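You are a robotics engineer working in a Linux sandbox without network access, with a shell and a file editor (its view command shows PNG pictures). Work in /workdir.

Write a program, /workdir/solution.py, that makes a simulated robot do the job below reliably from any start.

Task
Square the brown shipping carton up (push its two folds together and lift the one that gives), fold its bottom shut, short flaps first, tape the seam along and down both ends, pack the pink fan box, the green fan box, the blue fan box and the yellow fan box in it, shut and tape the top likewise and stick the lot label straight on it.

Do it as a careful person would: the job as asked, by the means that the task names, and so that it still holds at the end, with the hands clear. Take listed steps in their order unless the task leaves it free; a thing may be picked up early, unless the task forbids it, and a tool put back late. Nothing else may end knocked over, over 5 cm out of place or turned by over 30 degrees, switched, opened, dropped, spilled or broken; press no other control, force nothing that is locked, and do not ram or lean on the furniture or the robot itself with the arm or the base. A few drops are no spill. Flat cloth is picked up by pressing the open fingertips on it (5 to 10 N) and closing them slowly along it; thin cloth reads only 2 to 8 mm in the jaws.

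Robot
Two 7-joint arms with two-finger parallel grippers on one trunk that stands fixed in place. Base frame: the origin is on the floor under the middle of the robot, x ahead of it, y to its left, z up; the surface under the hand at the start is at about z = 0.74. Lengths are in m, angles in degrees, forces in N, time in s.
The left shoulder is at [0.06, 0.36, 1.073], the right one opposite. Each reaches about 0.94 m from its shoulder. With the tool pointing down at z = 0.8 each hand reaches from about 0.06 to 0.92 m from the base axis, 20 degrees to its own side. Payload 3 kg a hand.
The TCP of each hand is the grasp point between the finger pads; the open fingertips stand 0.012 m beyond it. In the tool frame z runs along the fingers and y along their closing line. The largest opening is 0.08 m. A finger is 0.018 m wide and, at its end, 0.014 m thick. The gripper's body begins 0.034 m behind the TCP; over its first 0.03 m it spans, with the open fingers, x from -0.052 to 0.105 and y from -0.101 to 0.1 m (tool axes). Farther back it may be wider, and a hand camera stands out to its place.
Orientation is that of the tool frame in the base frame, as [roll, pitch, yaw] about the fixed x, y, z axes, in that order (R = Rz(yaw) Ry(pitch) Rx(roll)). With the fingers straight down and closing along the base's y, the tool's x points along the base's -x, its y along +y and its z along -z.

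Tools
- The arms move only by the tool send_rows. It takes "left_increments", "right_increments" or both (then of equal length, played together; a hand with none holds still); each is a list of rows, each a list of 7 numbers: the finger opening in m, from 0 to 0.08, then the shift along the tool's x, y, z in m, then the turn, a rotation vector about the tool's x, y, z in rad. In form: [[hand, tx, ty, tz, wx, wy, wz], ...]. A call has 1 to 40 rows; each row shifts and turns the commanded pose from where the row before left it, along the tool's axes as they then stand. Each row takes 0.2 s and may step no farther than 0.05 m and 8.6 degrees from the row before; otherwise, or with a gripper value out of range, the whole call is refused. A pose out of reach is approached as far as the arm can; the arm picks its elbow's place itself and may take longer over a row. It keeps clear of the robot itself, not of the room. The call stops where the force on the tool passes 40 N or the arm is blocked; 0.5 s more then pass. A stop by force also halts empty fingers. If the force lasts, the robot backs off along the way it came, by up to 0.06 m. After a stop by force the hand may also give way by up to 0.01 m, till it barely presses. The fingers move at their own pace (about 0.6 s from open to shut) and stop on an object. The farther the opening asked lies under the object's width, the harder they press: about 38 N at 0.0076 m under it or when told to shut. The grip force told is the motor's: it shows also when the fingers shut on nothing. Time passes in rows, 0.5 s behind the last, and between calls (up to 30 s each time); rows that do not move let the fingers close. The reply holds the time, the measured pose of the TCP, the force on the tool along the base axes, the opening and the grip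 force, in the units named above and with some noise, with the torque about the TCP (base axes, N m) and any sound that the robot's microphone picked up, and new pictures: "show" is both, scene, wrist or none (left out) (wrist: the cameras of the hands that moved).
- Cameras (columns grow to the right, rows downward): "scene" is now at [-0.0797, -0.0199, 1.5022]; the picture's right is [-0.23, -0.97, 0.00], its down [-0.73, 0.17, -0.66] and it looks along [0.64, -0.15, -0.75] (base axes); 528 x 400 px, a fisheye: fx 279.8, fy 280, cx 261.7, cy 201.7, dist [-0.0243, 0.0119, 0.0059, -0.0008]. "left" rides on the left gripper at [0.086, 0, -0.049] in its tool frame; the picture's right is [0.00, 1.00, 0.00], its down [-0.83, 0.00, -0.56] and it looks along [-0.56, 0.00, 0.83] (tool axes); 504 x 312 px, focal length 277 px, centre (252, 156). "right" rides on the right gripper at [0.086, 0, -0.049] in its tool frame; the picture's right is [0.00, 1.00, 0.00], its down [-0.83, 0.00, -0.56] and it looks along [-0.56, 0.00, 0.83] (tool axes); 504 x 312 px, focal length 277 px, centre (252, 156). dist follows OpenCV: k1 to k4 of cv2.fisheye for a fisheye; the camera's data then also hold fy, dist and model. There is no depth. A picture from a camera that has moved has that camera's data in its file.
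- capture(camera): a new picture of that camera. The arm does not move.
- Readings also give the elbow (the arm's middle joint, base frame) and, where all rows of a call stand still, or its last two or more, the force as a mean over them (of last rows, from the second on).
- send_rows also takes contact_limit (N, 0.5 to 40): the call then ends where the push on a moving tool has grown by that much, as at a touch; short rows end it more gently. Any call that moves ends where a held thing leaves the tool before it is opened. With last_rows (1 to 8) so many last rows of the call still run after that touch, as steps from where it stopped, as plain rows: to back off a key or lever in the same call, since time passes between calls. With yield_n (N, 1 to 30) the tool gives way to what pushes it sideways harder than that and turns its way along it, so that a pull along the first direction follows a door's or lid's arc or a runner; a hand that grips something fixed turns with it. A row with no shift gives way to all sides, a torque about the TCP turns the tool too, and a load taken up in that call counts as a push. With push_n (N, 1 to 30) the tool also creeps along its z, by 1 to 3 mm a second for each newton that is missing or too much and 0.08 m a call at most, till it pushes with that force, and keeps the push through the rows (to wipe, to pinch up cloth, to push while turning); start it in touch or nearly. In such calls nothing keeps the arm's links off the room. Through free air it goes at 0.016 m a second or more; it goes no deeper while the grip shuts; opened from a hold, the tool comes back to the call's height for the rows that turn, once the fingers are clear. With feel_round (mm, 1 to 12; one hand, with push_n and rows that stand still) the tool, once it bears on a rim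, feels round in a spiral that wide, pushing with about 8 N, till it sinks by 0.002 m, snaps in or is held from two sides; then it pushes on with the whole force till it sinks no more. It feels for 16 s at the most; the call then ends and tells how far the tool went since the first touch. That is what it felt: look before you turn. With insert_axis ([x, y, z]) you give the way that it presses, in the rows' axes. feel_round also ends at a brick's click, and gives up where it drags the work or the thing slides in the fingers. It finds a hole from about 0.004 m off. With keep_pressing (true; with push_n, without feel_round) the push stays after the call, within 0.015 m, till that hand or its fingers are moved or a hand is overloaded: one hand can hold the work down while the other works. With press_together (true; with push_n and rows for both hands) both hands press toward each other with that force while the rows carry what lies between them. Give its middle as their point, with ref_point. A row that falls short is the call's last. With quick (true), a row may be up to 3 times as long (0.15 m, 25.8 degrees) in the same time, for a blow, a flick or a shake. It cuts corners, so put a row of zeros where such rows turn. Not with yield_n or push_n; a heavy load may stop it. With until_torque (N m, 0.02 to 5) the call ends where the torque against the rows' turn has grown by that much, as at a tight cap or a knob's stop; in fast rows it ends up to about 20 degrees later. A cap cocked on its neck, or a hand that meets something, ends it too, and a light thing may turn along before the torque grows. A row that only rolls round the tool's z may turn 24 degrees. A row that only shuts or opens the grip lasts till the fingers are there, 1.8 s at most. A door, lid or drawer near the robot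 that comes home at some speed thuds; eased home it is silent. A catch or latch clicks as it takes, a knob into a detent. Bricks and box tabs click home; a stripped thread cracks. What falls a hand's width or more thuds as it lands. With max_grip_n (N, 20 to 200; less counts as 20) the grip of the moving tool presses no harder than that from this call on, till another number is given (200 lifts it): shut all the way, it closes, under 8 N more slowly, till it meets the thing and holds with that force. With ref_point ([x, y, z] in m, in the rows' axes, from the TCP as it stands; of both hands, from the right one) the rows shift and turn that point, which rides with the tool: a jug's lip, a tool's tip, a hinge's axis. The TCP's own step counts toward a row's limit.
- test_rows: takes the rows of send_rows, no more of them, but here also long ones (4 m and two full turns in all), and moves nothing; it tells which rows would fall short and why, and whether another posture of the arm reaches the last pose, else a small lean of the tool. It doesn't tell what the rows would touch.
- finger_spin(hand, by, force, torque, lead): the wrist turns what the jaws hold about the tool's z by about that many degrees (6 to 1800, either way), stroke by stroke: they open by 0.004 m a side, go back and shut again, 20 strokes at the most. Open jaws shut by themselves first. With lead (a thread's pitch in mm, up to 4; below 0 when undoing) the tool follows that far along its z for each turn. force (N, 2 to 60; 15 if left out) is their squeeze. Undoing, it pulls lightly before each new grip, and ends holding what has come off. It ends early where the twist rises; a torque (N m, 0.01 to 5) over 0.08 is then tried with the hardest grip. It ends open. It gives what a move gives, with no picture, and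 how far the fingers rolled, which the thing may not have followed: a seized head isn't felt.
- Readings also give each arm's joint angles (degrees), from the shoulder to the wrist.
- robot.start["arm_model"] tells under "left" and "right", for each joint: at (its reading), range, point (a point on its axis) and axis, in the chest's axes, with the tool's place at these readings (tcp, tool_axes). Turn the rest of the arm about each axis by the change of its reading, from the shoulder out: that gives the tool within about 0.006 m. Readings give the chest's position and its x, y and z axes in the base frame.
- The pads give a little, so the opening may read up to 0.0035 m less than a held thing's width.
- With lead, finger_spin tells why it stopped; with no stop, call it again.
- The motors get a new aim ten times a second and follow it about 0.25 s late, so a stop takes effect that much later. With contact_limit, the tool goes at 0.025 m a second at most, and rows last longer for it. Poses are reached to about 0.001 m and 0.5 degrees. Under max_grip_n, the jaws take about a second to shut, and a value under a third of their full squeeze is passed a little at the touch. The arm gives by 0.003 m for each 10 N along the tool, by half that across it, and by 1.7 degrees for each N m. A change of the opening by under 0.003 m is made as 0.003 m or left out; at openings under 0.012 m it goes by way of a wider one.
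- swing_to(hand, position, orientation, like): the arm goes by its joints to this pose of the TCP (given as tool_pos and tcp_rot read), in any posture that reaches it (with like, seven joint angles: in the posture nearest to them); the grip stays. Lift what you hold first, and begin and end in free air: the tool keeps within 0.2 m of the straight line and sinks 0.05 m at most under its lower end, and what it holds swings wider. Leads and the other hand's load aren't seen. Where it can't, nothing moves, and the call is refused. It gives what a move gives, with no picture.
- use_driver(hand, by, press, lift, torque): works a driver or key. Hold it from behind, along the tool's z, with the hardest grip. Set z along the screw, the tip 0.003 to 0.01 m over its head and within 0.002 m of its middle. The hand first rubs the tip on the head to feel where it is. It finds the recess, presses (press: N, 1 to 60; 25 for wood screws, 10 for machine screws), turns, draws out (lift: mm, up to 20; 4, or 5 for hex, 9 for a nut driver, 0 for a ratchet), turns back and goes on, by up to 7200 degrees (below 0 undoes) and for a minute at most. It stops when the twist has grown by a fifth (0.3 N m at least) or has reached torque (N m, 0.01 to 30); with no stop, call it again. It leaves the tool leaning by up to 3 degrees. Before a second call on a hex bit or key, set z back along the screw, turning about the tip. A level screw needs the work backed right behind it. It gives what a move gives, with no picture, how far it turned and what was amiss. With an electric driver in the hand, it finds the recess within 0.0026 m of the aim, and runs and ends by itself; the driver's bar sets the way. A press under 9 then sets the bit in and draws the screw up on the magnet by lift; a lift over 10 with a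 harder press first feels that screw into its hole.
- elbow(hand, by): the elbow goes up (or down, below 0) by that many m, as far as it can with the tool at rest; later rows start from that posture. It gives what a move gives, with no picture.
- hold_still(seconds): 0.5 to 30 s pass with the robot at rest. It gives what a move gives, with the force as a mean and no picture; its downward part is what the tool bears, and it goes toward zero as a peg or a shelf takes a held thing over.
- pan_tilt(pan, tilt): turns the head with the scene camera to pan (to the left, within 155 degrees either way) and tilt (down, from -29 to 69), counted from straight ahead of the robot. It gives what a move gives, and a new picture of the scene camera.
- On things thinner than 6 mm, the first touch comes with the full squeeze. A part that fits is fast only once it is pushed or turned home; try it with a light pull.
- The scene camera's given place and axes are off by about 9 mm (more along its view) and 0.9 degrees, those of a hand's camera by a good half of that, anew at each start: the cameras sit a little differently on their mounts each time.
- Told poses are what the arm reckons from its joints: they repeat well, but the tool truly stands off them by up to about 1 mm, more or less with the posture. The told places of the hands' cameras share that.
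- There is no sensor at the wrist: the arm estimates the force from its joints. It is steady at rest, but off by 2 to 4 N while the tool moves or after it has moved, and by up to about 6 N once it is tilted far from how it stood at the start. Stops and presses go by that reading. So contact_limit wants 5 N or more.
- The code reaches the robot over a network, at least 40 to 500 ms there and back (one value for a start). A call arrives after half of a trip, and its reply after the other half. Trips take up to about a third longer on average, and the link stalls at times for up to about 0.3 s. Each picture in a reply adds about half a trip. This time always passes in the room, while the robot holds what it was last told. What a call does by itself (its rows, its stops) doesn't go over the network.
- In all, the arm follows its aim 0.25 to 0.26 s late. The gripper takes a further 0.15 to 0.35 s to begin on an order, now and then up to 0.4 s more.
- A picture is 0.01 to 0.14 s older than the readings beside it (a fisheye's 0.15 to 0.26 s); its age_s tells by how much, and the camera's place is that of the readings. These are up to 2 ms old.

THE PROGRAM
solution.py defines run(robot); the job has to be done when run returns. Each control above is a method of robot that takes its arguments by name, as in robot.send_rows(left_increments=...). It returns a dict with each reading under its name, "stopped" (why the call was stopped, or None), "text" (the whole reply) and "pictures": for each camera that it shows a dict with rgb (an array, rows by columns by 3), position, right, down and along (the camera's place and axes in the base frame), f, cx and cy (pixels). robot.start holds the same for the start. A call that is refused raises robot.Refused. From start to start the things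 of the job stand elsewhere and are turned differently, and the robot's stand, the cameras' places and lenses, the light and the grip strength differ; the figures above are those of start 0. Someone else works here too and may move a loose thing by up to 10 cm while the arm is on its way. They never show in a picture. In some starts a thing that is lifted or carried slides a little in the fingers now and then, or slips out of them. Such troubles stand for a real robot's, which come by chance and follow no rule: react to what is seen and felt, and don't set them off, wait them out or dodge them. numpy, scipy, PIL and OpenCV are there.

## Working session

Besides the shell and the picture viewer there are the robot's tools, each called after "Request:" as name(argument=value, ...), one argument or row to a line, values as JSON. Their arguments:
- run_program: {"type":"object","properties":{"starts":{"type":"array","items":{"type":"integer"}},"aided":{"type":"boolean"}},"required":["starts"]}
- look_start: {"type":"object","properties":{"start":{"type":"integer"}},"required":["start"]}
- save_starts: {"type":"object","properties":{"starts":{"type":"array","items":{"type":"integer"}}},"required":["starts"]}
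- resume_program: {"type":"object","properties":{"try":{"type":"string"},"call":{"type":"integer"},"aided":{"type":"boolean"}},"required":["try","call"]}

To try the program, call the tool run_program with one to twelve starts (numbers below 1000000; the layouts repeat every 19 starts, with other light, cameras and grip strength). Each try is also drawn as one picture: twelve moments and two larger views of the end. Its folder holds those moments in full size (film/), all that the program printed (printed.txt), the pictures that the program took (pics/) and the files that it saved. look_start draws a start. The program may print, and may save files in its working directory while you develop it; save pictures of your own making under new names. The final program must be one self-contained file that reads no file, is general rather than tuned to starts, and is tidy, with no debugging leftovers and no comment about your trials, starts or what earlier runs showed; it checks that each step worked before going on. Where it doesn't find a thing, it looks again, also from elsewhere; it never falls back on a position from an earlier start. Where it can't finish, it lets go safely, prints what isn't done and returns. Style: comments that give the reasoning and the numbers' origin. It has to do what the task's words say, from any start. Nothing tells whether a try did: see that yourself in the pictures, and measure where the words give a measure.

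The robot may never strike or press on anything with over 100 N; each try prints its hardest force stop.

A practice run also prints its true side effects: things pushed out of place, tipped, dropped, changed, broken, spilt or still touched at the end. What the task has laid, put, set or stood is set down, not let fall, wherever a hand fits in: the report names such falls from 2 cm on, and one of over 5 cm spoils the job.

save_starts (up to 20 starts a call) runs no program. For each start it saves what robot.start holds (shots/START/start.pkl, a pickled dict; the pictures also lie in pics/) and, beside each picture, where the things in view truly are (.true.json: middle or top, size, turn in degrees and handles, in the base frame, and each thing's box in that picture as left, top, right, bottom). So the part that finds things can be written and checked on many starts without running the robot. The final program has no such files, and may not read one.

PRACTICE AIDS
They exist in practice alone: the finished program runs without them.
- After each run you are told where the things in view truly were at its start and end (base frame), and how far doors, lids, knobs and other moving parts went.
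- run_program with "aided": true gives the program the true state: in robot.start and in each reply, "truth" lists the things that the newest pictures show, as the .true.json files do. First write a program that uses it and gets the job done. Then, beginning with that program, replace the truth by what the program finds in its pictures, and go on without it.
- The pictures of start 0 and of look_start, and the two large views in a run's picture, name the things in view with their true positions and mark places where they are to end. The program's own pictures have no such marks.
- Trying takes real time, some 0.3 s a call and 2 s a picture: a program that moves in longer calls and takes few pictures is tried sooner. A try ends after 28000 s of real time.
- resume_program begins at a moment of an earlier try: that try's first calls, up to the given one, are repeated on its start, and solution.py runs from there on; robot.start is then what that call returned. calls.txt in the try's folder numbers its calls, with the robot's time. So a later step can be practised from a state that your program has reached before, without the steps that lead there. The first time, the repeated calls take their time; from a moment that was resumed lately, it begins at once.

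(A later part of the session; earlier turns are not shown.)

Request:
run_program(
  starts=[133,134,135,136,137,138,140,143,144,148,149,150],
  aided=true,
)

```text
start 133: the program ran to its end; ended at 1849 s after 862 calls; force stops 0; side effects: none; picture: runs/132_start133/film.png
truly, at the start (base frame, m): pink fan box middle [0.613, -0.118, 0.759], turned -167.0 degrees; brown shipping carton inside top [0.474, -0.298, 0.828], turned -88.0 degrees; green fan box middle [0.51, -0.023, 0.759], turned 9.0 degrees; blue fan box middle [0.646, 0.09, 0.759], turned 178.0 degrees; yellow fan box middle [0.855, 0.087, 0.759], turned -49.0 degrees; lot label middle [0.762, -0.162, 0.815], turned -75.0 degrees; brown shipping carton front top flap middle [0.612, -0.292, 0.742], turned to 0.0 degrees (shut 90.0, open 0.0); brown shipping carton left top flap middle [0.607, -0.257, 0.749], turned to 0.0 degrees (shut 90.0, open 0.0); brown shipping carton left wall middle [0.517, -0.261, 0.749], turned to 2.0 degrees (shut 90.0, open 0.0); brown shipping carton back top flap middle [0.62, -0.462, 0.752], turned to 0.0 degrees (shut 90.0, open 0.0); brown shipping carton back wall middle [0.526, -0.466, 0.752], turned to 178.0 degrees (shut 90.0, open 0.0); brown shipping carton left bottom flap middle [0.427, -0.265, 0.749], turned to 0.0 degrees (shut 90.0, open 0.0); brown shipping carton front bottom flap middle [0.425, -0.3, 0.742], turned to 0.0 degrees (shut 90.0, open 0.0); brown shipping carton back bottom flap middle [0.432, -0.47, 0.752], turned to 0.0 degrees (shut 90.0, open 0.0); label feeder middle [0.787, -0.156, 0.777], turned -75.0 degrees; propeller middle [0.667, 0.765, 0.752], turned -90.0 degrees
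truly, at the end (base frame, m): brown shipping carton middle [0.695, 0.031, 0.792], turned -110.0 degrees; lot label middle [0.651, 0.041, 0.845], turned 160.0 degrees
truly, parts that move: brown shipping carton front top flap turns from 90 (shut) to 0 (open) degrees: 0 at the start, -0.1 to 90.3 on the way, 90.1 at the end; brown shipping carton left top flap turns from 90 (shut) to 0 (open) degrees: 0 at the start, 0 to 92.1 on the way, 89.8 at the end; brown shipping carton left wall turns from 90 (shut) to 0 (open) degrees: 2 at the start, 2 to 134.4 on the way, 87.8 at the end; brown shipping carton back top flap turns from 90 (shut) to 0 (open) degrees: 0 at the start, -0.1 to 90.3 on the way, 90.1 at the end; brown shipping carton back wall turns from 90 (shut) to 0 (open) degrees: 178 at the start, 45.6 to 178 on the way, 92.2 at the end; brown shipping carton left bottom flap turns from 90 (shut) to 0 (open) degrees: 0 at the start, 0 to 149.4 on the way, 89.7 at the end; brown shipping carton front bottom flap turns from 90 (shut) to 0 (open) degrees: 0 at the start, 0 to 90.3 on the way, 90.1 at the end; brown shipping carton back bottom flap turns from 90 (shut) to 0 (open) degrees: 0 at the start, 0 to 90.3 on the way, 90 at the end
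Trying again because a move ended early (stopped in row 6 (right hand): the held thing left the tool; the commanded pose is now the measured one).
all steps done 1848.9

start 134: the program ran to its end; ended at 1449 s after 653 calls; force stops 0; side effects: none; picture: runs/132_start134/film.png
truly, at the start (base frame, m): brown shipping carton middle [0.462, -0.144, 0.742], turned -88.0 degrees; pink fan box middle [0.398, 0.064, 0.759], turned 102.0 degrees; brown shipping carton inside top [0.417, -0.145, 0.828], turned -88.0 degrees; green fan box middle [0.539, 0.058, 0.759], turned -1.0 degrees; blue fan box middle [0.525, 0.198, 0.759], turned 21.0 degrees; yellow fan box middle [0.72, 0.128, 0.759], turned -143.0 degrees; lot label middle [0.678, -0.048, 0.815], turned -76.0 degrees; brown shipping carton back top flap middle [0.561, -0.31, 0.752], turned to 0.0 degrees (shut 90.0, open 0.0); brown shipping carton back wall middle [0.467, -0.313, 0.752], turned to 178.0 degrees (shut 90.0, open 0.0); brown shipping carton front top flap middle [0.555, -0.141, 0.742], turned to 0.0 degrees (shut 90.0, open 0.0); brown shipping carton left top flap middle [0.55, -0.106, 0.749], turned to 0.0 degrees (shut 90.0, open 0.0); brown shipping carton back bottom flap middle [0.373, -0.316, 0.752], turned to 0.0 degrees (shut 90.0, open 0.0); brown shipping carton left wall middle [0.461, -0.108, 0.749], turned to 2.0 degrees (shut 90.0, open 0.0); leaflet middle [0.894, -0.254, 0.873], turned -88.0 degrees; label feeder middle [0.703, -0.042, 0.777], turned -76.0 degrees; red tape gun middle [0.544, -0.579, 0.769], turned 7.0 degrees
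truly, at the end (base frame, m): brown shipping carton middle [0.525, -0.345, 0.792], turned -118.0 degrees; lot label middle [0.481, -0.329, 0.845], turned 152.0 degrees; brown shipping carton right top flap middle [0.409, -0.375, 0.839], turned to 89.7 degrees (shut 90.0, open 0.0); brown shipping carton right wall middle [0.39, -0.414, 0.792], turned to 87.9 degrees (shut 90.0, open 0.0); brown shipping carton front top flap middle [0.487, -0.325, 0.843], turned to 90.0 degrees (shut 90.0, open 0.0); brown shipping carton back top flap middle [0.407, -0.289, 0.843], turned to 90.0 degrees (shut 90.0, open 0.0); red tape gun middle [0.535, -0.583, 0.769], turned 7.0 degrees
truly, parts that move: brown shipping carton back top flap turns from 90 (shut) to 0 (open) degrees: 0 at the start, 0 to 90.3 on the way, 90 at the end; brown shipping carton back wall turns from 90 (shut) to 0 (open) degrees: 178 at the start, 45.8 to 178 on the way, 92.1 at the end; brown shipping carton front top flap turns from 90 (shut) to 0 (open) degrees: 0 at the start, 0 to 90.3 on the way, 90 at the end; brown shipping carton left top flap turns from 90 (shut) to 0 (open) degrees: 0 at the start, 0 to 95.8 on the way, 89.7 at the end; brown shipping carton back bottom flap turns from 90 (shut) to 0 (open) degrees: 0 at the start, 0 to 90.3 on the way, 90 at the end; brown shipping carton left wall turns from 90 (shut) to 0 (open) degrees: 2 at the start, 2 to 134.2 on the way, 87.9 at the end; brown shipping carton left bottom flap turns from 90 (shut) to 0 (open) degrees: 0 at the start, 0 to 150.4 on the way, 89.7 at the end; brown shipping carton front bottom flap turns from 90 (shut) to 0 (open) degrees: 0 at the start, 0 to 90.3 on the way, 90.1 at the end
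all steps done 1449.4

start 135: the program ran to its end; ended at 2738 s after 1260 calls; force stops 0; side effects: none; picture: runs/132_start135/film.png
truly, at the start (base frame, m): brown shipping carton middle [0.7, -0.261, 0.742], turned -89.0 degrees; pink fan box middle [0.568, -0.053, 0.759], turned 172.0 degrees; brown shipping carton inside top [0.655, -0.262, 0.828], turned -89.0 degrees; green fan box middle [0.562, 0.035, 0.759], turned -10.0 degrees; blue fan box middle [0.627, 0.206, 0.759], turned -40.0 degrees; yellow fan box middle [0.84, 0.186, 0.759], turned -49.0 degrees; lot label middle [0.775, 0.002, 0.815], turned -65.0 degrees; brown shipping carton left bottom flap middle [0.609, -0.228, 0.749], turned to 0.0 degrees (shut 90.0, open 0.0); brown shipping carton front bottom flap middle [0.606, -0.263, 0.742], turned to 0.0 degrees (shut 90.0, open 0.0); brown shipping carton left wall middle [0.699, -0.226, 0.749], turned to 2.0 degrees (shut 90.0, open 0.0); brown shipping carton back bottom flap middle [0.61, -0.433, 0.752], turned to 0.0 degrees (shut 90.0, open 0.0); brown shipping carton left top flap middle [0.789, -0.224, 0.749], turned to 0.0 degrees (shut 90.0, open 0.0); brown shipping carton back wall middle [0.704, -0.431, 0.752], turned to 178.0 degrees (shut 90.0, open 0.0); brown shipping carton front top flap middle [0.794, -0.259, 0.742], turned to 0.0 degrees (shut 90.0, open 0.0); label feeder middle [0.799, 0.013, 0.777], turned -65.0 degrees
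truly, at the end (base frame, m): brown shipping carton middle [0.66, -0.327, 0.792], turned -98.0 degrees; lot label middle [0.775, 0.002, 0.815], turned -65.0 degrees; brown shipping carton right top flap middle [0.562, -0.395, 0.839], turned to 89.7 degrees (shut 90.0, open 0.0); brown shipping carton right wall middle [0.557, -0.438, 0.792], turned to 88.4 degrees (shut 90.0, open 0.0); brown shipping carton back top flap middle [0.53, -0.314, 0.843], turned to 89.9 degrees (shut 90.0, open 0.0)
truly, parts that move: brown shipping carton left bottom flap turns from 90 (shut) to 0 (open) degrees: 0 at the start, 0 to 149.2 on the way, 89.8 at the end; brown shipping carton front bottom flap turns from 90 (shut) to 0 (open) degrees: 0 at the start, 0 to 90.3 on the way, 90.1 at the end; brown shipping carton left wall turns from 90 (shut) to 0 (open) degrees: 2 at the start, 2 to 135 on the way, 88.4 at the end; brown shipping carton back bottom flap turns from 90 (shut) to 0 (open) degrees: 0 at the start, 0 to 90.3 on the way, 90 at the end; brown shipping carton left top flap turns from 90 (shut) to 0 (open) degrees: 0 at the start, -0.1 to 95.4 on the way, 89.7 at the end; brown shipping carton back wall turns from 90 (shut) to 0 (open) degrees: 178 at the start, 45 to 178 on the way, 91.6 at the end; brown shipping carton front top flap turns from 90 (shut) to 0 (open) degrees: 0 at the start, 0 to 90.3 on the way, 89.9 at the end; brown shipping carton back top flap turns from 90 (shut) to 0 (open) degrees: 0 at the start, -0.2 to 90.3 on the way, 89.9 at the end
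Trying again because the label does not stay in its place.
Trying again because the label does not stay in its place.
Trying again because the label does not stay in its place.
TROUBLE in 15 stick the label on : the label does not stay in its place

start 136: the program ran to its end; ended at 2051 s after 1058 calls; force stops 1, the hardest at 40 N; side effects: none; picture: runs/132_start136/film.png
truly, at the start (base frame, m): brown shipping carton middle [0.512, -0.11, 0.742], turned -93.0 degrees; pink fan box middle [0.436, 0.089, 0.759], turned 3.0 degrees; brown shipping carton inside top [0.468, -0.108, 0.828], turned -93.0 degrees; green fan box middle [0.597, 0.103, 0.759], turned -99.0 degrees; blue fan box middle [0.509, 0.209, 0.759], turned 102.0 degrees; yellow fan box middle [0.648, 0.31, 0.759], turned 150.0 degrees; lot label middle [0.684, 0.078, 0.815], turned -84.0 degrees; brown shipping carton back top flap middle [0.598, -0.284, 0.752], turned to 0.0 degrees (shut 90.0, open 0.0); brown shipping carton front top flap middle [0.606, -0.115, 0.742], turned to 0.0 degrees (shut 90.0, open 0.0); brown shipping carton back wall middle [0.504, -0.28, 0.752], turned to 178.0 degrees (shut 90.0, open 0.0); brown shipping carton left top flap middle [0.604, -0.079, 0.749], turned to 0.0 degrees (shut 90.0, open 0.0); leaflet middle [0.892, -0.296, 0.873], turned -87.0 degrees; brown shipping carton left wall middle [0.514, -0.075, 0.749], turned to 2.0 degrees (shut 90.0, open 0.0); brown shipping carton back bottom flap middle [0.41, -0.275, 0.752], turned to 0.0 degrees (shut 90.0, open 0.0); label feeder middle [0.71, 0.081, 0.777], turned -84.0 degrees; brown shipping carton front bottom flap middle [0.418, -0.106, 0.742], turned to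 0.0 degrees (shut 90.0, open 0.0)
truly, at the end (base frame, m): brown shipping carton middle [0.553, -0.211, 0.792], turned -101.0 degrees; lot label middle [0.509, -0.211, 0.845], turned 168.0 degrees
truly, parts that move: brown shipping carton back top flap turns from 90 (shut) to 0 (open) degrees: 0 at the start, -0.7 to 90.3 on the way, 90.2 at the end; brown shipping carton front top flap turns from 90 (shut) to 0 (open) degrees: 0 at the start, 0 to 90.3 on the way, 90.2 at the end; brown shipping carton back wall turns from 90 (shut) to 0 (open) degrees: 178 at the start, 46.1 to 178 on the way, 91.1 at the end; brown shipping carton left top flap turns from 90 (shut) to 0 (open) degrees: 0 at the start, 0 to 93.4 on the way, 89.9 at the end; brown shipping carton left wall turns from 90 (shut) to 0 (open) degrees: 2 at the start, 2 to 133.9 on the way, 88.9 at the end; brown shipping carton back bottom flap turns from 90 (shut) to 0 (open) degrees: 0 at the start, 0 to 90.4 on the way, 90.1 at the end; brown shipping carton front bottom flap turns from 90 (shut) to 0 (open) degrees: 0 at the start, 0 to 90.3 on the way, 90 at the end; brown shipping carton left bottom flap turns from 90 (shut) to 0 (open) degrees: 0 at the start, 0 to 149.5 on the way, 89.8 at the end
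Trying again because a move ended early (stopped in row 8 (left hand): the force on the tool passed its limit at 40 N (the readings are from after the stop); the commanded pose is now the measured one).
Trying again because a move ended early (stopped in row 8 (right hand): the held thing left the tool; the commanded pose is now the measured one).
all steps done 2050.9

start 137: the program ran to its end; ended at 1525 s after 701 calls; force stops 0; side effects: none; picture: runs/132_start137/film.png
truly, at the start (base frame, m): pink fan box middle [0.51, 0.115, 0.759], turned 0.0 degrees; brown shipping carton inside top [0.5, -0.085, 0.828], turned -90.0 degrees; green fan box middle [0.643, 0.307, 0.759], turned 76.0 degrees; blue fan box middle [0.512, 0.334, 0.759], turned 163.0 degrees; yellow fan box middle [0.744, 0.33, 0.759], turned -110.0 degrees; lot label middle [0.695, 0.13, 0.815], turned -90.0 degrees; brown shipping carton left bottom flap middle [0.455, -0.05, 0.749], turned to 0.0 degrees (shut 90.0, open 0.0); brown shipping carton front bottom flap middle [0.451, -0.085, 0.742], turned to 0.0 degrees (shut 90.0, open 0.0); brown shipping carton left wall middle [0.545, -0.05, 0.749], turned to 2.0 degrees (shut 90.0, open 0.0); brown shipping carton back bottom flap middle [0.451, -0.255, 0.752], turned to 0.0 degrees (shut 90.0, open 0.0); brown shipping carton left top flap middle [0.635, -0.05, 0.749], turned to 0.0 degrees (shut 90.0, open 0.0); brown shipping carton back wall middle [0.545, -0.255, 0.752], turned to 178.0 degrees (shut 90.0, open 0.0); brown shipping carton front top flap middle [0.639, -0.085, 0.742], turned to 0.0 degrees (shut 90.0, open 0.0); label feeder middle [0.721, 0.13, 0.777], turned -90.0 degrees; brown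 shipping carton back top flap middle [0.639, -0.255, 0.752], turned to 0.0 degrees (shut 90.0, open 0.0)
truly, at the end (base frame, m): brown shipping carton middle [0.587, -0.187, 0.792], turned -96.0 degrees; lot label middle [0.544, -0.193, 0.845], turned 173.0 degrees
truly, parts that move: brown shipping carton left bottom flap turns from 90 (shut) to 0 (open) degrees: 0 at the start, 0 to 149.5 on the way, 89.7 at the end; brown shipping carton front bottom flap turns from 90 (shut) to 0 (open) degrees: 0 at the start, 0 to 90.3 on the way, 90.1 at the end; brown shipping carton left wall turns from 90 (shut) to 0 (open) degrees: 2 at the start, 2 to 134.4 on the way, 88.4 at the end; brown shipping carton back bottom flap turns from 90 (shut) to 0 (open) degrees: 0 at the start, 0 to 90.4 on the way, 90 at the end; brown shipping carton left top flap turns from 90 (shut) to 0 (open) degrees: 0 at the start, 0 to 95 on the way, 89.9 at the end; brown shipping carton back wall turns from 90 (shut) to 0 (open) degrees: 178 at the start, 45.6 to 178 on the way, 91.6 at the end; brown shipping carton front top flap turns from 90 (shut) to 0 (open) degrees: 0 at the start, 0 to 90.3 on the way, 90.2 at the end; brown shipping carton back top flap turns from 90 (shut) to 0 (open) degrees: 0 at the start, 0 to 90.3 on the way, 90.2 at the end
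Trying again because the tape gun has slipped out.
all steps done 1524.6

start 138: the program ran to its end; ended at 1538 s after 667 calls; force stops 0; side effects: none; picture: runs/132_start138/film.png
truly, at the start (base frame, m): brown shipping carton middle [0.683, -0.137, 0.742], turned -107.0 degrees; pink fan box middle [0.56, 0.051, 0.759], turned -16.0 degrees; brown shipping carton inside top [0.64, -0.124, 0.828], turned -107.0 degrees; green fan box middle [0.669, 0.16, 0.759], turned 3.0 degrees; blue fan box middle [0.653, 0.298, 0.759], turned -6.0 degrees; yellow fan box middle [0.814, 0.331, 0.759], turned -134.0 degrees; lot label middle [0.814, 0.098, 0.815], turned -79.0 degrees; brown shipping carton front bottom flap middle [0.593, -0.109, 0.742], turned to 0.0 degrees (shut 90.0, open 0.0); brown shipping carton back wall middle [0.632, -0.3, 0.752], turned to 178.0 degrees (shut 90.0, open 0.0); brown shipping carton back bottom flap middle [0.543, -0.272, 0.752], turned to 0.0 degrees (shut 90.0, open 0.0); brown shipping carton left wall middle [0.693, -0.104, 0.749], turned to 2.0 degrees (shut 90.0, open 0.0); brown shipping carton left bottom flap middle [0.608, -0.077, 0.749], turned to 0.0 degrees (shut 90.0, open 0.0); brown shipping carton front top flap middle [0.773, -0.165, 0.742], turned to 0.0 degrees (shut 90.0, open 0.0); brown shipping carton back top flap middle [0.722, -0.327, 0.752], turned to 0.0 degrees (shut 90.0, open 0.0); brown shipping carton left top flap middle [0.779, -0.131, 0.749], turned to 0.0 degrees (shut 90.0, open 0.0); label feeder middle [0.839, 0.103, 0.777], turned -79.0 degrees
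truly, at the end (base frame, m): brown shipping carton middle [0.682, -0.209, 0.792], turned -99.0 degrees; lot label middle [0.64, -0.208, 0.845], turned 171.0 degrees
truly, parts that move: brown shipping carton front bottom flap turns from 90 (shut) to 0 (open) degrees: 0 at the start, 0 to 90.4 on the way, 90.1 at the end; brown shipping carton back wall turns from 90 (shut) to 0 (open) degrees: 178 at the start, 45.8 to 178 on the way, 91.7 at the end; brown shipping carton back bottom flap turns from 90 (shut) to 0 (open) degrees: 0 at the start, 0 to 90.3 on the way, 90 at the end; brown shipping carton left wall turns from 90 (shut) to 0 (open) degrees: 2 at the start, 2 to 134.2 on the way, 88.3 at the end; brown shipping carton left bottom flap turns from 90 (shut) to 0 (open) degrees: 0 at the start, 0 to 153.3 on the way, 89.8 at the end; brown shipping carton front top flap turns from 90 (shut) to 0 (open) degrees: 0 at the start, -0.5 to 90.3 on the way, 90.2 at the end; brown shipping carton back top flap turns from 90 (shut) to 0 (open) degrees: 0 at the start, 0 to 90.3 on the way, 90.2 at the end; brown shipping carton left top flap turns from 90 (shut) to 0 (open) degrees: 0 at the start, 0 to 94 on the way, 89.9 at the end
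all steps done 1537.9

start 140: the program ran to its end; ended at 1630 s after 738 calls; force stops 0; side effects: none; picture: runs/132_start140/film.png
truly, at the start (base frame, m): pink fan box middle [0.53, -0.119, 0.759], turned 0.0 degrees; brown shipping carton inside top [0.517, -0.312, 0.828], turned -83.0 degrees; green fan box middle [0.544, 0.019, 0.759], turned -157.0 degrees; blue fan box middle [0.561, 0.169, 0.759], turned -159.0 degrees; yellow fan box middle [0.765, 0.082, 0.759], turned -47.0 degrees; lot label middle [0.745, -0.101, 0.815], turned -64.0 degrees; brown shipping carton left wall middle [0.558, -0.272, 0.749], turned to 2.0 degrees (shut 90.0, open 0.0); brown shipping carton left bottom flap middle [0.468, -0.282, 0.749], turned to 0.0 degrees (shut 90.0, open 0.0); brown shipping carton front bottom flap middle [0.469, -0.318, 0.742], turned to 0.0 degrees (shut 90.0, open 0.0); brown shipping carton left top flap middle [0.647, -0.261, 0.749], turned to 0.0 degrees (shut 90.0, open 0.0); brown shipping carton front top flap middle [0.655, -0.296, 0.742], turned to 0.0 degrees (shut 90.0, open 0.0); brown shipping carton back wall middle [0.582, -0.476, 0.752], turned to 178.0 degrees (shut 90.0, open 0.0); brown shipping carton back bottom flap middle [0.488, -0.486, 0.752], turned to 0.0 degrees (shut 90.0, open 0.0); brown shipping carton back top flap middle [0.675, -0.465, 0.752], turned to 0.0 degrees (shut 90.0, open 0.0); label feeder middle [0.768, -0.089, 0.777], turned -64.0 degrees
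truly, at the end (base frame, m): brown shipping carton middle [0.688, 0.064, 0.792], turned -114.0 degrees; lot label middle [0.643, 0.076, 0.845], turned 156.0 degrees; brown shipping carton back top flap middle [0.566, 0.112, 0.843], turned to 90.0 degrees (shut 90.0, open 0.0); brown shipping carton left top flap middle [0.641, 0.168, 0.839], turned to 89.8 degrees (shut 90.0, open 0.0)
truly, parts that move: brown shipping carton left wall turns from 90 (shut) to 0 (open) degrees: 2 at the start, 2 to 133.6 on the way, 88.1 at the end; brown shipping carton left bottom flap turns from 90 (shut) to 0 (open) degrees: 0 at the start, 0 to 150.9 on the way, 89.8 at the end; brown shipping carton front bottom flap turns from 90 (shut) to 0 (open) degrees: 0 at the start, 0 to 90.3 on the way, 90.1 at the end; brown shipping carton left top flap turns from 90 (shut) to 0 (open) degrees: 0 at the start, 0 to 93.9 on the way, 89.8 at the end; brown shipping carton front top flap turns from 90 (shut) to 0 (open) degrees: 0 at the start, -1.5 to 90.3 on the way, 90 at the end; brown shipping carton back wall turns from 90 (shut) to 0 (open) degrees: 178 at the start, 46.4 to 178 on the way, 91.9 at the end; brown shipping carton back bottom flap turns from 90 (shut) to 0 (open) degrees: 0 at the start, 0 to 90.3 on the way, 90 at the end; brown shipping carton back top flap turns from 90 (shut) to 0 (open) degrees: 0 at the start, 0 to 90.3 on the way, 90 at the end
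all steps done 1629.5

start 143: the program ran to its end; ended at 1370 s after 641 calls; force stops 0; side effects: none; picture: runs/132_start143/film.png
truly, at the start (base frame, m): pink fan box middle [0.534, -0.033, 0.759], turned 8.0 degrees; brown shipping carton inside top [0.56, -0.258, 0.828], turned -100.0 degrees; green fan box middle [0.661, 0.0, 0.759], turned -80.0 degrees; blue fan box middle [0.557, 0.18, 0.759], turned 121.0 degrees; yellow fan box middle [0.754, 0.171, 0.759], turned -128.0 degrees; lot label middle [0.773, -0.068, 0.815], turned -108.0 degrees; brown shipping carton left bottom flap middle [0.521, -0.216, 0.749], turned to 0.0 degrees (shut 90.0, open 0.0); brown shipping carton front bottom flap middle [0.511, -0.25, 0.742], turned to 0.0 degrees (shut 90.0, open 0.0); brown shipping carton left wall middle [0.609, -0.231, 0.749], turned to 2.0 degrees (shut 90.0, open 0.0); brown shipping carton back bottom flap middle [0.483, -0.417, 0.752], turned to 0.0 degrees (shut 90.0, open 0.0); brown shipping carton back wall middle [0.575, -0.433, 0.752], turned to 178.0 degrees (shut 90.0, open 0.0); brown shipping carton left top flap middle [0.698, -0.245, 0.749], turned to 0.0 degrees (shut 90.0, open 0.0); brown shipping carton front top flap middle [0.696, -0.281, 0.742], turned to 0.0 degrees (shut 90.0, open 0.0); brown shipping carton back top flap middle [0.668, -0.448, 0.752], turned to 0.0 degrees (shut 90.0, open 0.0); label feeder middle [0.798, -0.076, 0.777], turned -108.0 degrees
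truly, at the end (base frame, m): brown shipping carton middle [0.629, -0.312, 0.792], turned -105.0 degrees; lot label middle [0.502, -0.286, 0.845], turned 165.0 degrees; brown shipping carton right top flap middle [0.523, -0.368, 0.839], turned to 89.9 degrees (shut 90.0, open 0.0); brown shipping carton right wall middle [0.513, -0.41, 0.792], turned to 88.2 degrees (shut 90.0, open 0.0)
truly, parts that move: brown shipping carton left bottom flap turns from 90 (shut) to 0 (open) degrees: 0 at the start, 0 to 150.1 on the way, 89.7 at the end; brown shipping carton front bottom flap turns from 90 (shut) to 0 (open) degrees: 0 at the start, 0 to 90.3 on the way, 90.1 at the end; brown shipping carton left wall turns from 90 (shut) to 0 (open) degrees: 2 at the start, 2 to 134.9 on the way, 88.2 at the end; brown shipping carton back bottom flap turns from 90 (shut) to 0 (open) degrees: 0 at the start, 0 to 90.3 on the way, 90 at the end; brown shipping carton back wall turns from 90 (shut) to 0 (open) degrees: 178 at the start, 45.1 to 178 on the way, 91.8 at the end; brown shipping carton left top flap turns from 90 (shut) to 0 (open) degrees: 0 at the start, 0 to 94.8 on the way, 89.9 at the end; brown shipping carton front top flap turns from 90 (shut) to 0 (open) degrees: 0 at the start, -1 to 90.3 on the way, 90.2 at the end; brown shipping carton back top flap turns from 90 (shut) to 0 (open) degrees: 0 at the start, -0.1 to 90.3 on the way, 90.2 at the end
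all steps done 1369.9

start 144: the program ran to its end; ended at 1467 s after 684 calls; force stops 0; side effects: none; picture: runs/132_start144/film.png
truly, at the start (base frame, m): brown shipping carton middle [0.556, -0.142, 0.742], turned -72.0 degrees; pink fan box middle [0.527, 0.043, 0.759], turned 14.0 degrees; brown shipping carton inside top [0.513, -0.155, 0.829], turned -72.0 degrees; green fan box middle [0.532, 0.174, 0.759], turned -177.0 degrees; blue fan box middle [0.536, 0.272, 0.759], turned -157.0 degrees; yellow fan box middle [0.693, 0.316, 0.759], turned -75.0 degrees; lot label middle [0.727, 0.063, 0.815], turned -76.0 degrees; brown shipping carton back top flap middle [0.696, -0.276, 0.752], turned to 0.0 degrees (shut 90.0, open 0.0); brown shipping carton back wall middle [0.607, -0.304, 0.752], turned to 178.0 degrees (shut 90.0, open 0.0); brown shipping carton front top flap middle [0.645, -0.114, 0.742], turned to 0.0 degrees (shut 90.0, open 0.0); brown shipping carton left top flap middle [0.631, -0.081, 0.749], turned to 0.0 degrees (shut 90.0, open 0.0); brown shipping carton left wall middle [0.545, -0.108, 0.749], turned to 2.0 degrees (shut 90.0, open 0.0); brown shipping carton back bottom flap middle [0.517, -0.332, 0.752], turned to 0.0 degrees (shut 90.0, open 0.0); brown shipping carton front bottom flap middle [0.466, -0.17, 0.742], turned to 0.0 degrees (shut 90.0, open 0.0); brown shipping carton left bottom flap middle [0.459, -0.136, 0.749], turned to 0.0 degrees (shut 90.0, open 0.0); leaflet middle [0.928, -0.293, 0.873], turned -91.0 degrees
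truly, at the end (base frame, m): brown shipping carton middle [0.594, -0.248, 0.792], turned -98.0 degrees; lot label middle [0.55, -0.246, 0.845], turned 172.0 degrees; brown shipping carton right top flap middle [0.495, -0.315, 0.839], turned to 89.9 degrees (shut 90.0, open 0.0); brown shipping carton right wall middle [0.49, -0.358, 0.792], turned to 88.6 degrees (shut 90.0, open 0.0)
truly, parts that move: brown shipping carton back top flap turns from 90 (shut) to 0 (open) degrees: 0 at the start, 0 to 90.3 on the way, 90.2 at the end; brown shipping carton back wall turns from 90 (shut) to 0 (open) degrees: 178 at the start, 45.5 to 178 on the way, 91.4 at the end; brown shipping carton front top flap turns from 90 (shut) to 0 (open) degrees: 0 at the start, -1.4 to 90.3 on the way, 90.2 at the end; brown shipping carton left top flap turns from 90 (shut) to 0 (open) degrees: 0 at the start, 0 to 95.5 on the way, 89.9 at the end; brown shipping carton left wall turns from 90 (shut) to 0 (open) degrees: 2 at the start, 2 to 134.5 on the way, 88.6 at the end; brown shipping carton back bottom flap turns from 90 (shut) to 0 (open) degrees: 0 at the start, 0 to 90.4 on the way, 90 at the end; brown shipping carton front bottom flap turns from 90 (shut) to 0 (open) degrees: 0 at the start, 0 to 90.4 on the way, 90.1 at the end; brown shipping carton left bottom flap turns from 90 (shut) to 0 (open) degrees: 0 at the start, 0 to 152 on the way, 89.8 at the end
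all steps done 1467.3

start 148: the program ran to its end; ended at 1442 s after 701 calls; force stops 0; side effects: none; picture: runs/132_start148/film.png
truly, at the start (base frame, m): brown shipping carton middle [0.591, -0.253, 0.742], turned -81.0 degrees; pink fan box middle [0.693, -0.043, 0.759], turned -171.0 degrees; brown shipping carton inside top [0.547, -0.259, 0.828], turned -81.0 degrees; green fan box middle [0.694, 0.048, 0.759], turned 1.0 degrees; blue fan box middle [0.597, 0.21, 0.759], turned 145.0 degrees; yellow fan box middle [0.845, 0.184, 0.759], turned 107.0 degrees; lot label middle [0.833, -0.04, 0.815], turned -94.0 degrees; brown shipping carton left bottom flap middle [0.497, -0.232, 0.749], turned to 0.0 degrees (shut 90.0, open 0.0); brown shipping carton front bottom flap middle [0.499, -0.267, 0.742], turned to 0.0 degrees (shut 90.0, open 0.0); brown shipping carton left wall middle [0.586, -0.218, 0.749], turned to 2.0 degrees (shut 90.0, open 0.0); brown shipping carton back bottom flap middle [0.525, -0.435, 0.752], turned to 0.0 degrees (shut 90.0, open 0.0); brown shipping carton back wall middle [0.617, -0.42, 0.752], turned to 178.0 degrees (shut 90.0, open 0.0); brown shipping carton left top flap middle [0.675, -0.204, 0.749], turned to 0.0 degrees (shut 90.0, open 0.0); brown shipping carton front top flap middle [0.684, -0.238, 0.742], turned to 0.0 degrees (shut 90.0, open 0.0); brown shipping carton back top flap middle [0.71, -0.406, 0.752], turned to 0.0 degrees (shut 90.0, open 0.0); label feeder middle [0.859, -0.042, 0.777], turned -94.0 degrees
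truly, at the end (base frame, m): brown shipping carton middle [0.666, -0.306, 0.792], turned -99.0 degrees; lot label middle [0.536, -0.289, 0.845], turned 171.0 degrees; brown shipping carton right top flap middle [0.566, -0.373, 0.839], turned to 89.9 degrees (shut 90.0, open 0.0); brown shipping carton right wall middle [0.56, -0.415, 0.792], turned to 87.8 degrees (shut 90.0, open 0.0)
truly, parts that move: brown shipping carton left bottom flap turns from 90 (shut) to 0 (open) degrees: 0 at the start, 0 to 153.5 on the way, 89.8 at the end; brown shipping carton front bottom flap turns from 90 (shut) to 0 (open) degrees: 0 at the start, 0 to 90.3 on the way, 90.1 at the end; brown shipping carton left wall turns from 90 (shut) to 0 (open) degrees: 2 at the start, 2 to 134.7 on the way, 87.8 at the end; brown shipping carton back bottom flap turns from 90 (shut) to 0 (open) degrees: 0 at the start, 0 to 90.3 on the way, 90 at the end; brown shipping carton back wall turns from 90 (shut) to 0 (open) degrees: 178 at the start, 45.3 to 178 on the way, 92.2 at the end; brown shipping carton left top flap turns from 90 (shut) to 0 (open) degrees: 0 at the start, 0 to 92 on the way, 89.9 at the end; brown shipping carton front top flap turns from 90 (shut) to 0 (open) degrees: 0 at the start, 0 to 90.3 on the way, 90.2 at the end; brown shipping carton back top flap turns from 90 (shut) to 0 (open) degrees: 0 at the start, -0.1 to 90.3 on the way, 90.2 at the end
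all steps done 1442.2

start 149: the program ran to its end; ended at 2317 s after 1039 calls; force stops 0; side effects: none; picture: runs/132_start149/film.png
truly, at the start (base frame, m): pink fan box middle [0.431, 0.01, 0.759], turned -11.0 degrees; brown shipping carton inside top [0.451, -0.217, 0.828], turned -4.0 degrees; green fan box middle [0.467, 0.1, 0.759], turned 6.0 degrees; blue fan box middle [0.566, 0.188, 0.759], turned -166.0 degrees; yellow fan box middle [0.808, 0.133, 0.759], turned -78.0 degrees; lot label middle [0.616, 0.032, 0.815], turned -78.0 degrees; brown shipping carton back bottom flap middle [0.617, -0.278, 0.752], turned to 0.0 degrees (shut 90.0, open 0.0); brown shipping carton back wall middle [0.624, -0.184, 0.752], turned to 178.0 degrees (shut 90.0, open 0.0); brown shipping carton front bottom flap middle [0.448, -0.266, 0.742], turned to 0.0 degrees (shut 90.0, open 0.0); brown shipping carton left bottom flap middle [0.413, -0.26, 0.749], turned to 0.0 degrees (shut 90.0, open 0.0); label feeder middle [0.642, 0.037, 0.777], turned -78.0 degrees; leaflet middle [0.839, -0.327, 0.873], turned -98.0 degrees; brown shipping carton back top flap middle [0.63, -0.091, 0.752], turned to 0.0 degrees (shut 90.0, open 0.0); brown shipping carton left wall middle [0.419, -0.17, 0.749], turned to 2.0 degrees (shut 90.0, open 0.0); red tape gun middle [0.5, -0.541, 0.769], turned 9.0 degrees; brown shipping carton front top flap middle [0.461, -0.079, 0.742], turned to 0.0 degrees (shut 90.0, open 0.0)
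truly, at the end (base frame, m): brown shipping carton middle [0.511, -0.28, 0.792], turned -93.0 degrees; lot label middle [0.467, -0.28, 0.845], turned 178.0 degrees; brown shipping carton right top flap middle [0.419, -0.357, 0.839], turned to 89.9 degrees (shut 90.0, open 0.0); brown shipping carton right wall middle [0.418, -0.4, 0.792], turned to 88.6 degrees (shut 90.0, open 0.0); red tape gun middle [0.492, -0.541, 0.769], turned 9.0 degrees; brown shipping carton back top flap middle [0.38, -0.279, 0.843], turned to 90.2 degrees (shut 90.0, open 0.0)
truly, parts that move: brown shipping carton back bottom flap turns from 90 (shut) to 0 (open) degrees: 0 at the start, 0 to 90.4 on the way, 90 at the end; brown shipping carton back wall turns from 90 (shut) to 0 (open) degrees: 178 at the start, 46.1 to 178 on the way, 91.4 at the end; brown shipping carton front bottom flap turns from 90 (shut) to 0 (open) degrees: 0 at the start, 0 to 90.3 on the way, 90.1 at the end; brown shipping carton left bottom flap turns from 90 (shut) to 0 (open) degrees: 0 at the start, 0 to 148.8 on the way, 89.7 at the end; brown shipping carton back top flap turns from 90 (shut) to 0 (open) degrees: 0 at the start, -0.1 to 90.3 on the way, 90.2 at the end; brown shipping carton left wall turns from 90 (shut) to 0 (open) degrees: 2 at the start, 2 to 133.9 on the way, 88.6 at the end; brown shipping carton front top flap turns from 90 (shut) to 0 (open) degrees: 0 at the start, 0 to 90.3 on the way, 90.2 at the end; brown shipping carton left top flap turns from 90 (shut) to 0 (open) degrees: 0 at the start, 0 to 94.5 on the way, 89.9 at the end
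Trying again because the flat carton could not be brought to a free place.
all steps done 2316.6

start 150: the program ran to its end; ended at 1398 s after 672 calls; force stops 0; side effects: none; picture: runs/132_start150/film.png
truly, at the start (base frame, m): brown shipping carton middle [0.63, -0.227, 0.742], turned -88.0 degrees; pink fan box middle [0.515, -0.002, 0.759], turned 30.0 degrees; brown shipping carton inside top [0.585, -0.229, 0.828], turned -88.0 degrees; green fan box middle [0.585, 0.135, 0.759], turned -2.0 degrees; blue fan box middle [0.63, 0.252, 0.759], turned 162.0 degrees; yellow fan box middle [0.833, 0.141, 0.759], turned -14.0 degrees; lot label middle [0.761, -0.011, 0.815], turned -116.0 degrees; brown shipping carton front bottom flap middle [0.536, -0.231, 0.742], turned to 0.0 degrees (shut 90.0, open 0.0); brown shipping carton left bottom flap middle [0.538, -0.196, 0.749], turned to 0.0 degrees (shut 90.0, open 0.0); brown shipping carton back bottom flap middle [0.543, -0.401, 0.752], turned to 0.0 degrees (shut 90.0, open 0.0); brown shipping carton left wall middle [0.628, -0.192, 0.749], turned to 2.0 degrees (shut 90.0, open 0.0); brown shipping carton back wall middle [0.636, -0.397, 0.752], turned to 178.0 degrees (shut 90.0, open 0.0); brown shipping carton left top flap middle [0.718, -0.188, 0.749], turned to 0.0 degrees (shut 90.0, open 0.0); brown shipping carton front top flap middle [0.723, -0.223, 0.742], turned to 0.0 degrees (shut 90.0, open 0.0); brown shipping carton back top flap middle [0.73, -0.393, 0.752], turned to 0.0 degrees (shut 90.0, open 0.0); label feeder middle [0.785, -0.022, 0.777], turned -116.0 degrees
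truly, at the end (base frame, m): brown shipping carton middle [0.629, -0.243, 0.792], turned -99.0 degrees; lot label middle [0.583, -0.253, 0.845], turned 171.0 degrees
truly, parts that move: brown shipping carton front bottom flap turns from 90 (shut) to 0 (open) degrees: 0 at the start, 0 to 90.3 on the way, 90.1 at the end; brown shipping carton left bottom flap turns from 90 (shut) to 0 (open) degrees: 0 at the start, 0 to 149.5 on the way, 89.8 at the end; brown shipping carton back bottom flap turns from 90 (shut) to 0 (open) degrees: 0 at the start, 0 to 90.4 on the way, 90 at the end; brown shipping carton left wall turns from 90 (shut) to 0 (open) degrees: 2 at the start, 2 to 133.5 on the way, 88 at the end; brown shipping carton back wall turns from 90 (shut) to 0 (open) degrees: 178 at the start, 46.5 to 178 on the way, 92 at the end; brown shipping carton left top flap turns from 90 (shut) to 0 (open) degrees: 0 at the start, 0 to 94 on the way, 89.9 at the end; brown shipping carton front top flap turns from 90 (shut) to 0 (open) degrees: 0 at the start, 0 to 90.3 on the way, 90.2 at the end; brown shipping carton back top flap turns from 90 (shut) to 0 (open) degrees: 0 at the start, -0.2 to 90.3 on the way, 90.2 at the end
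all steps done 1398.3
```

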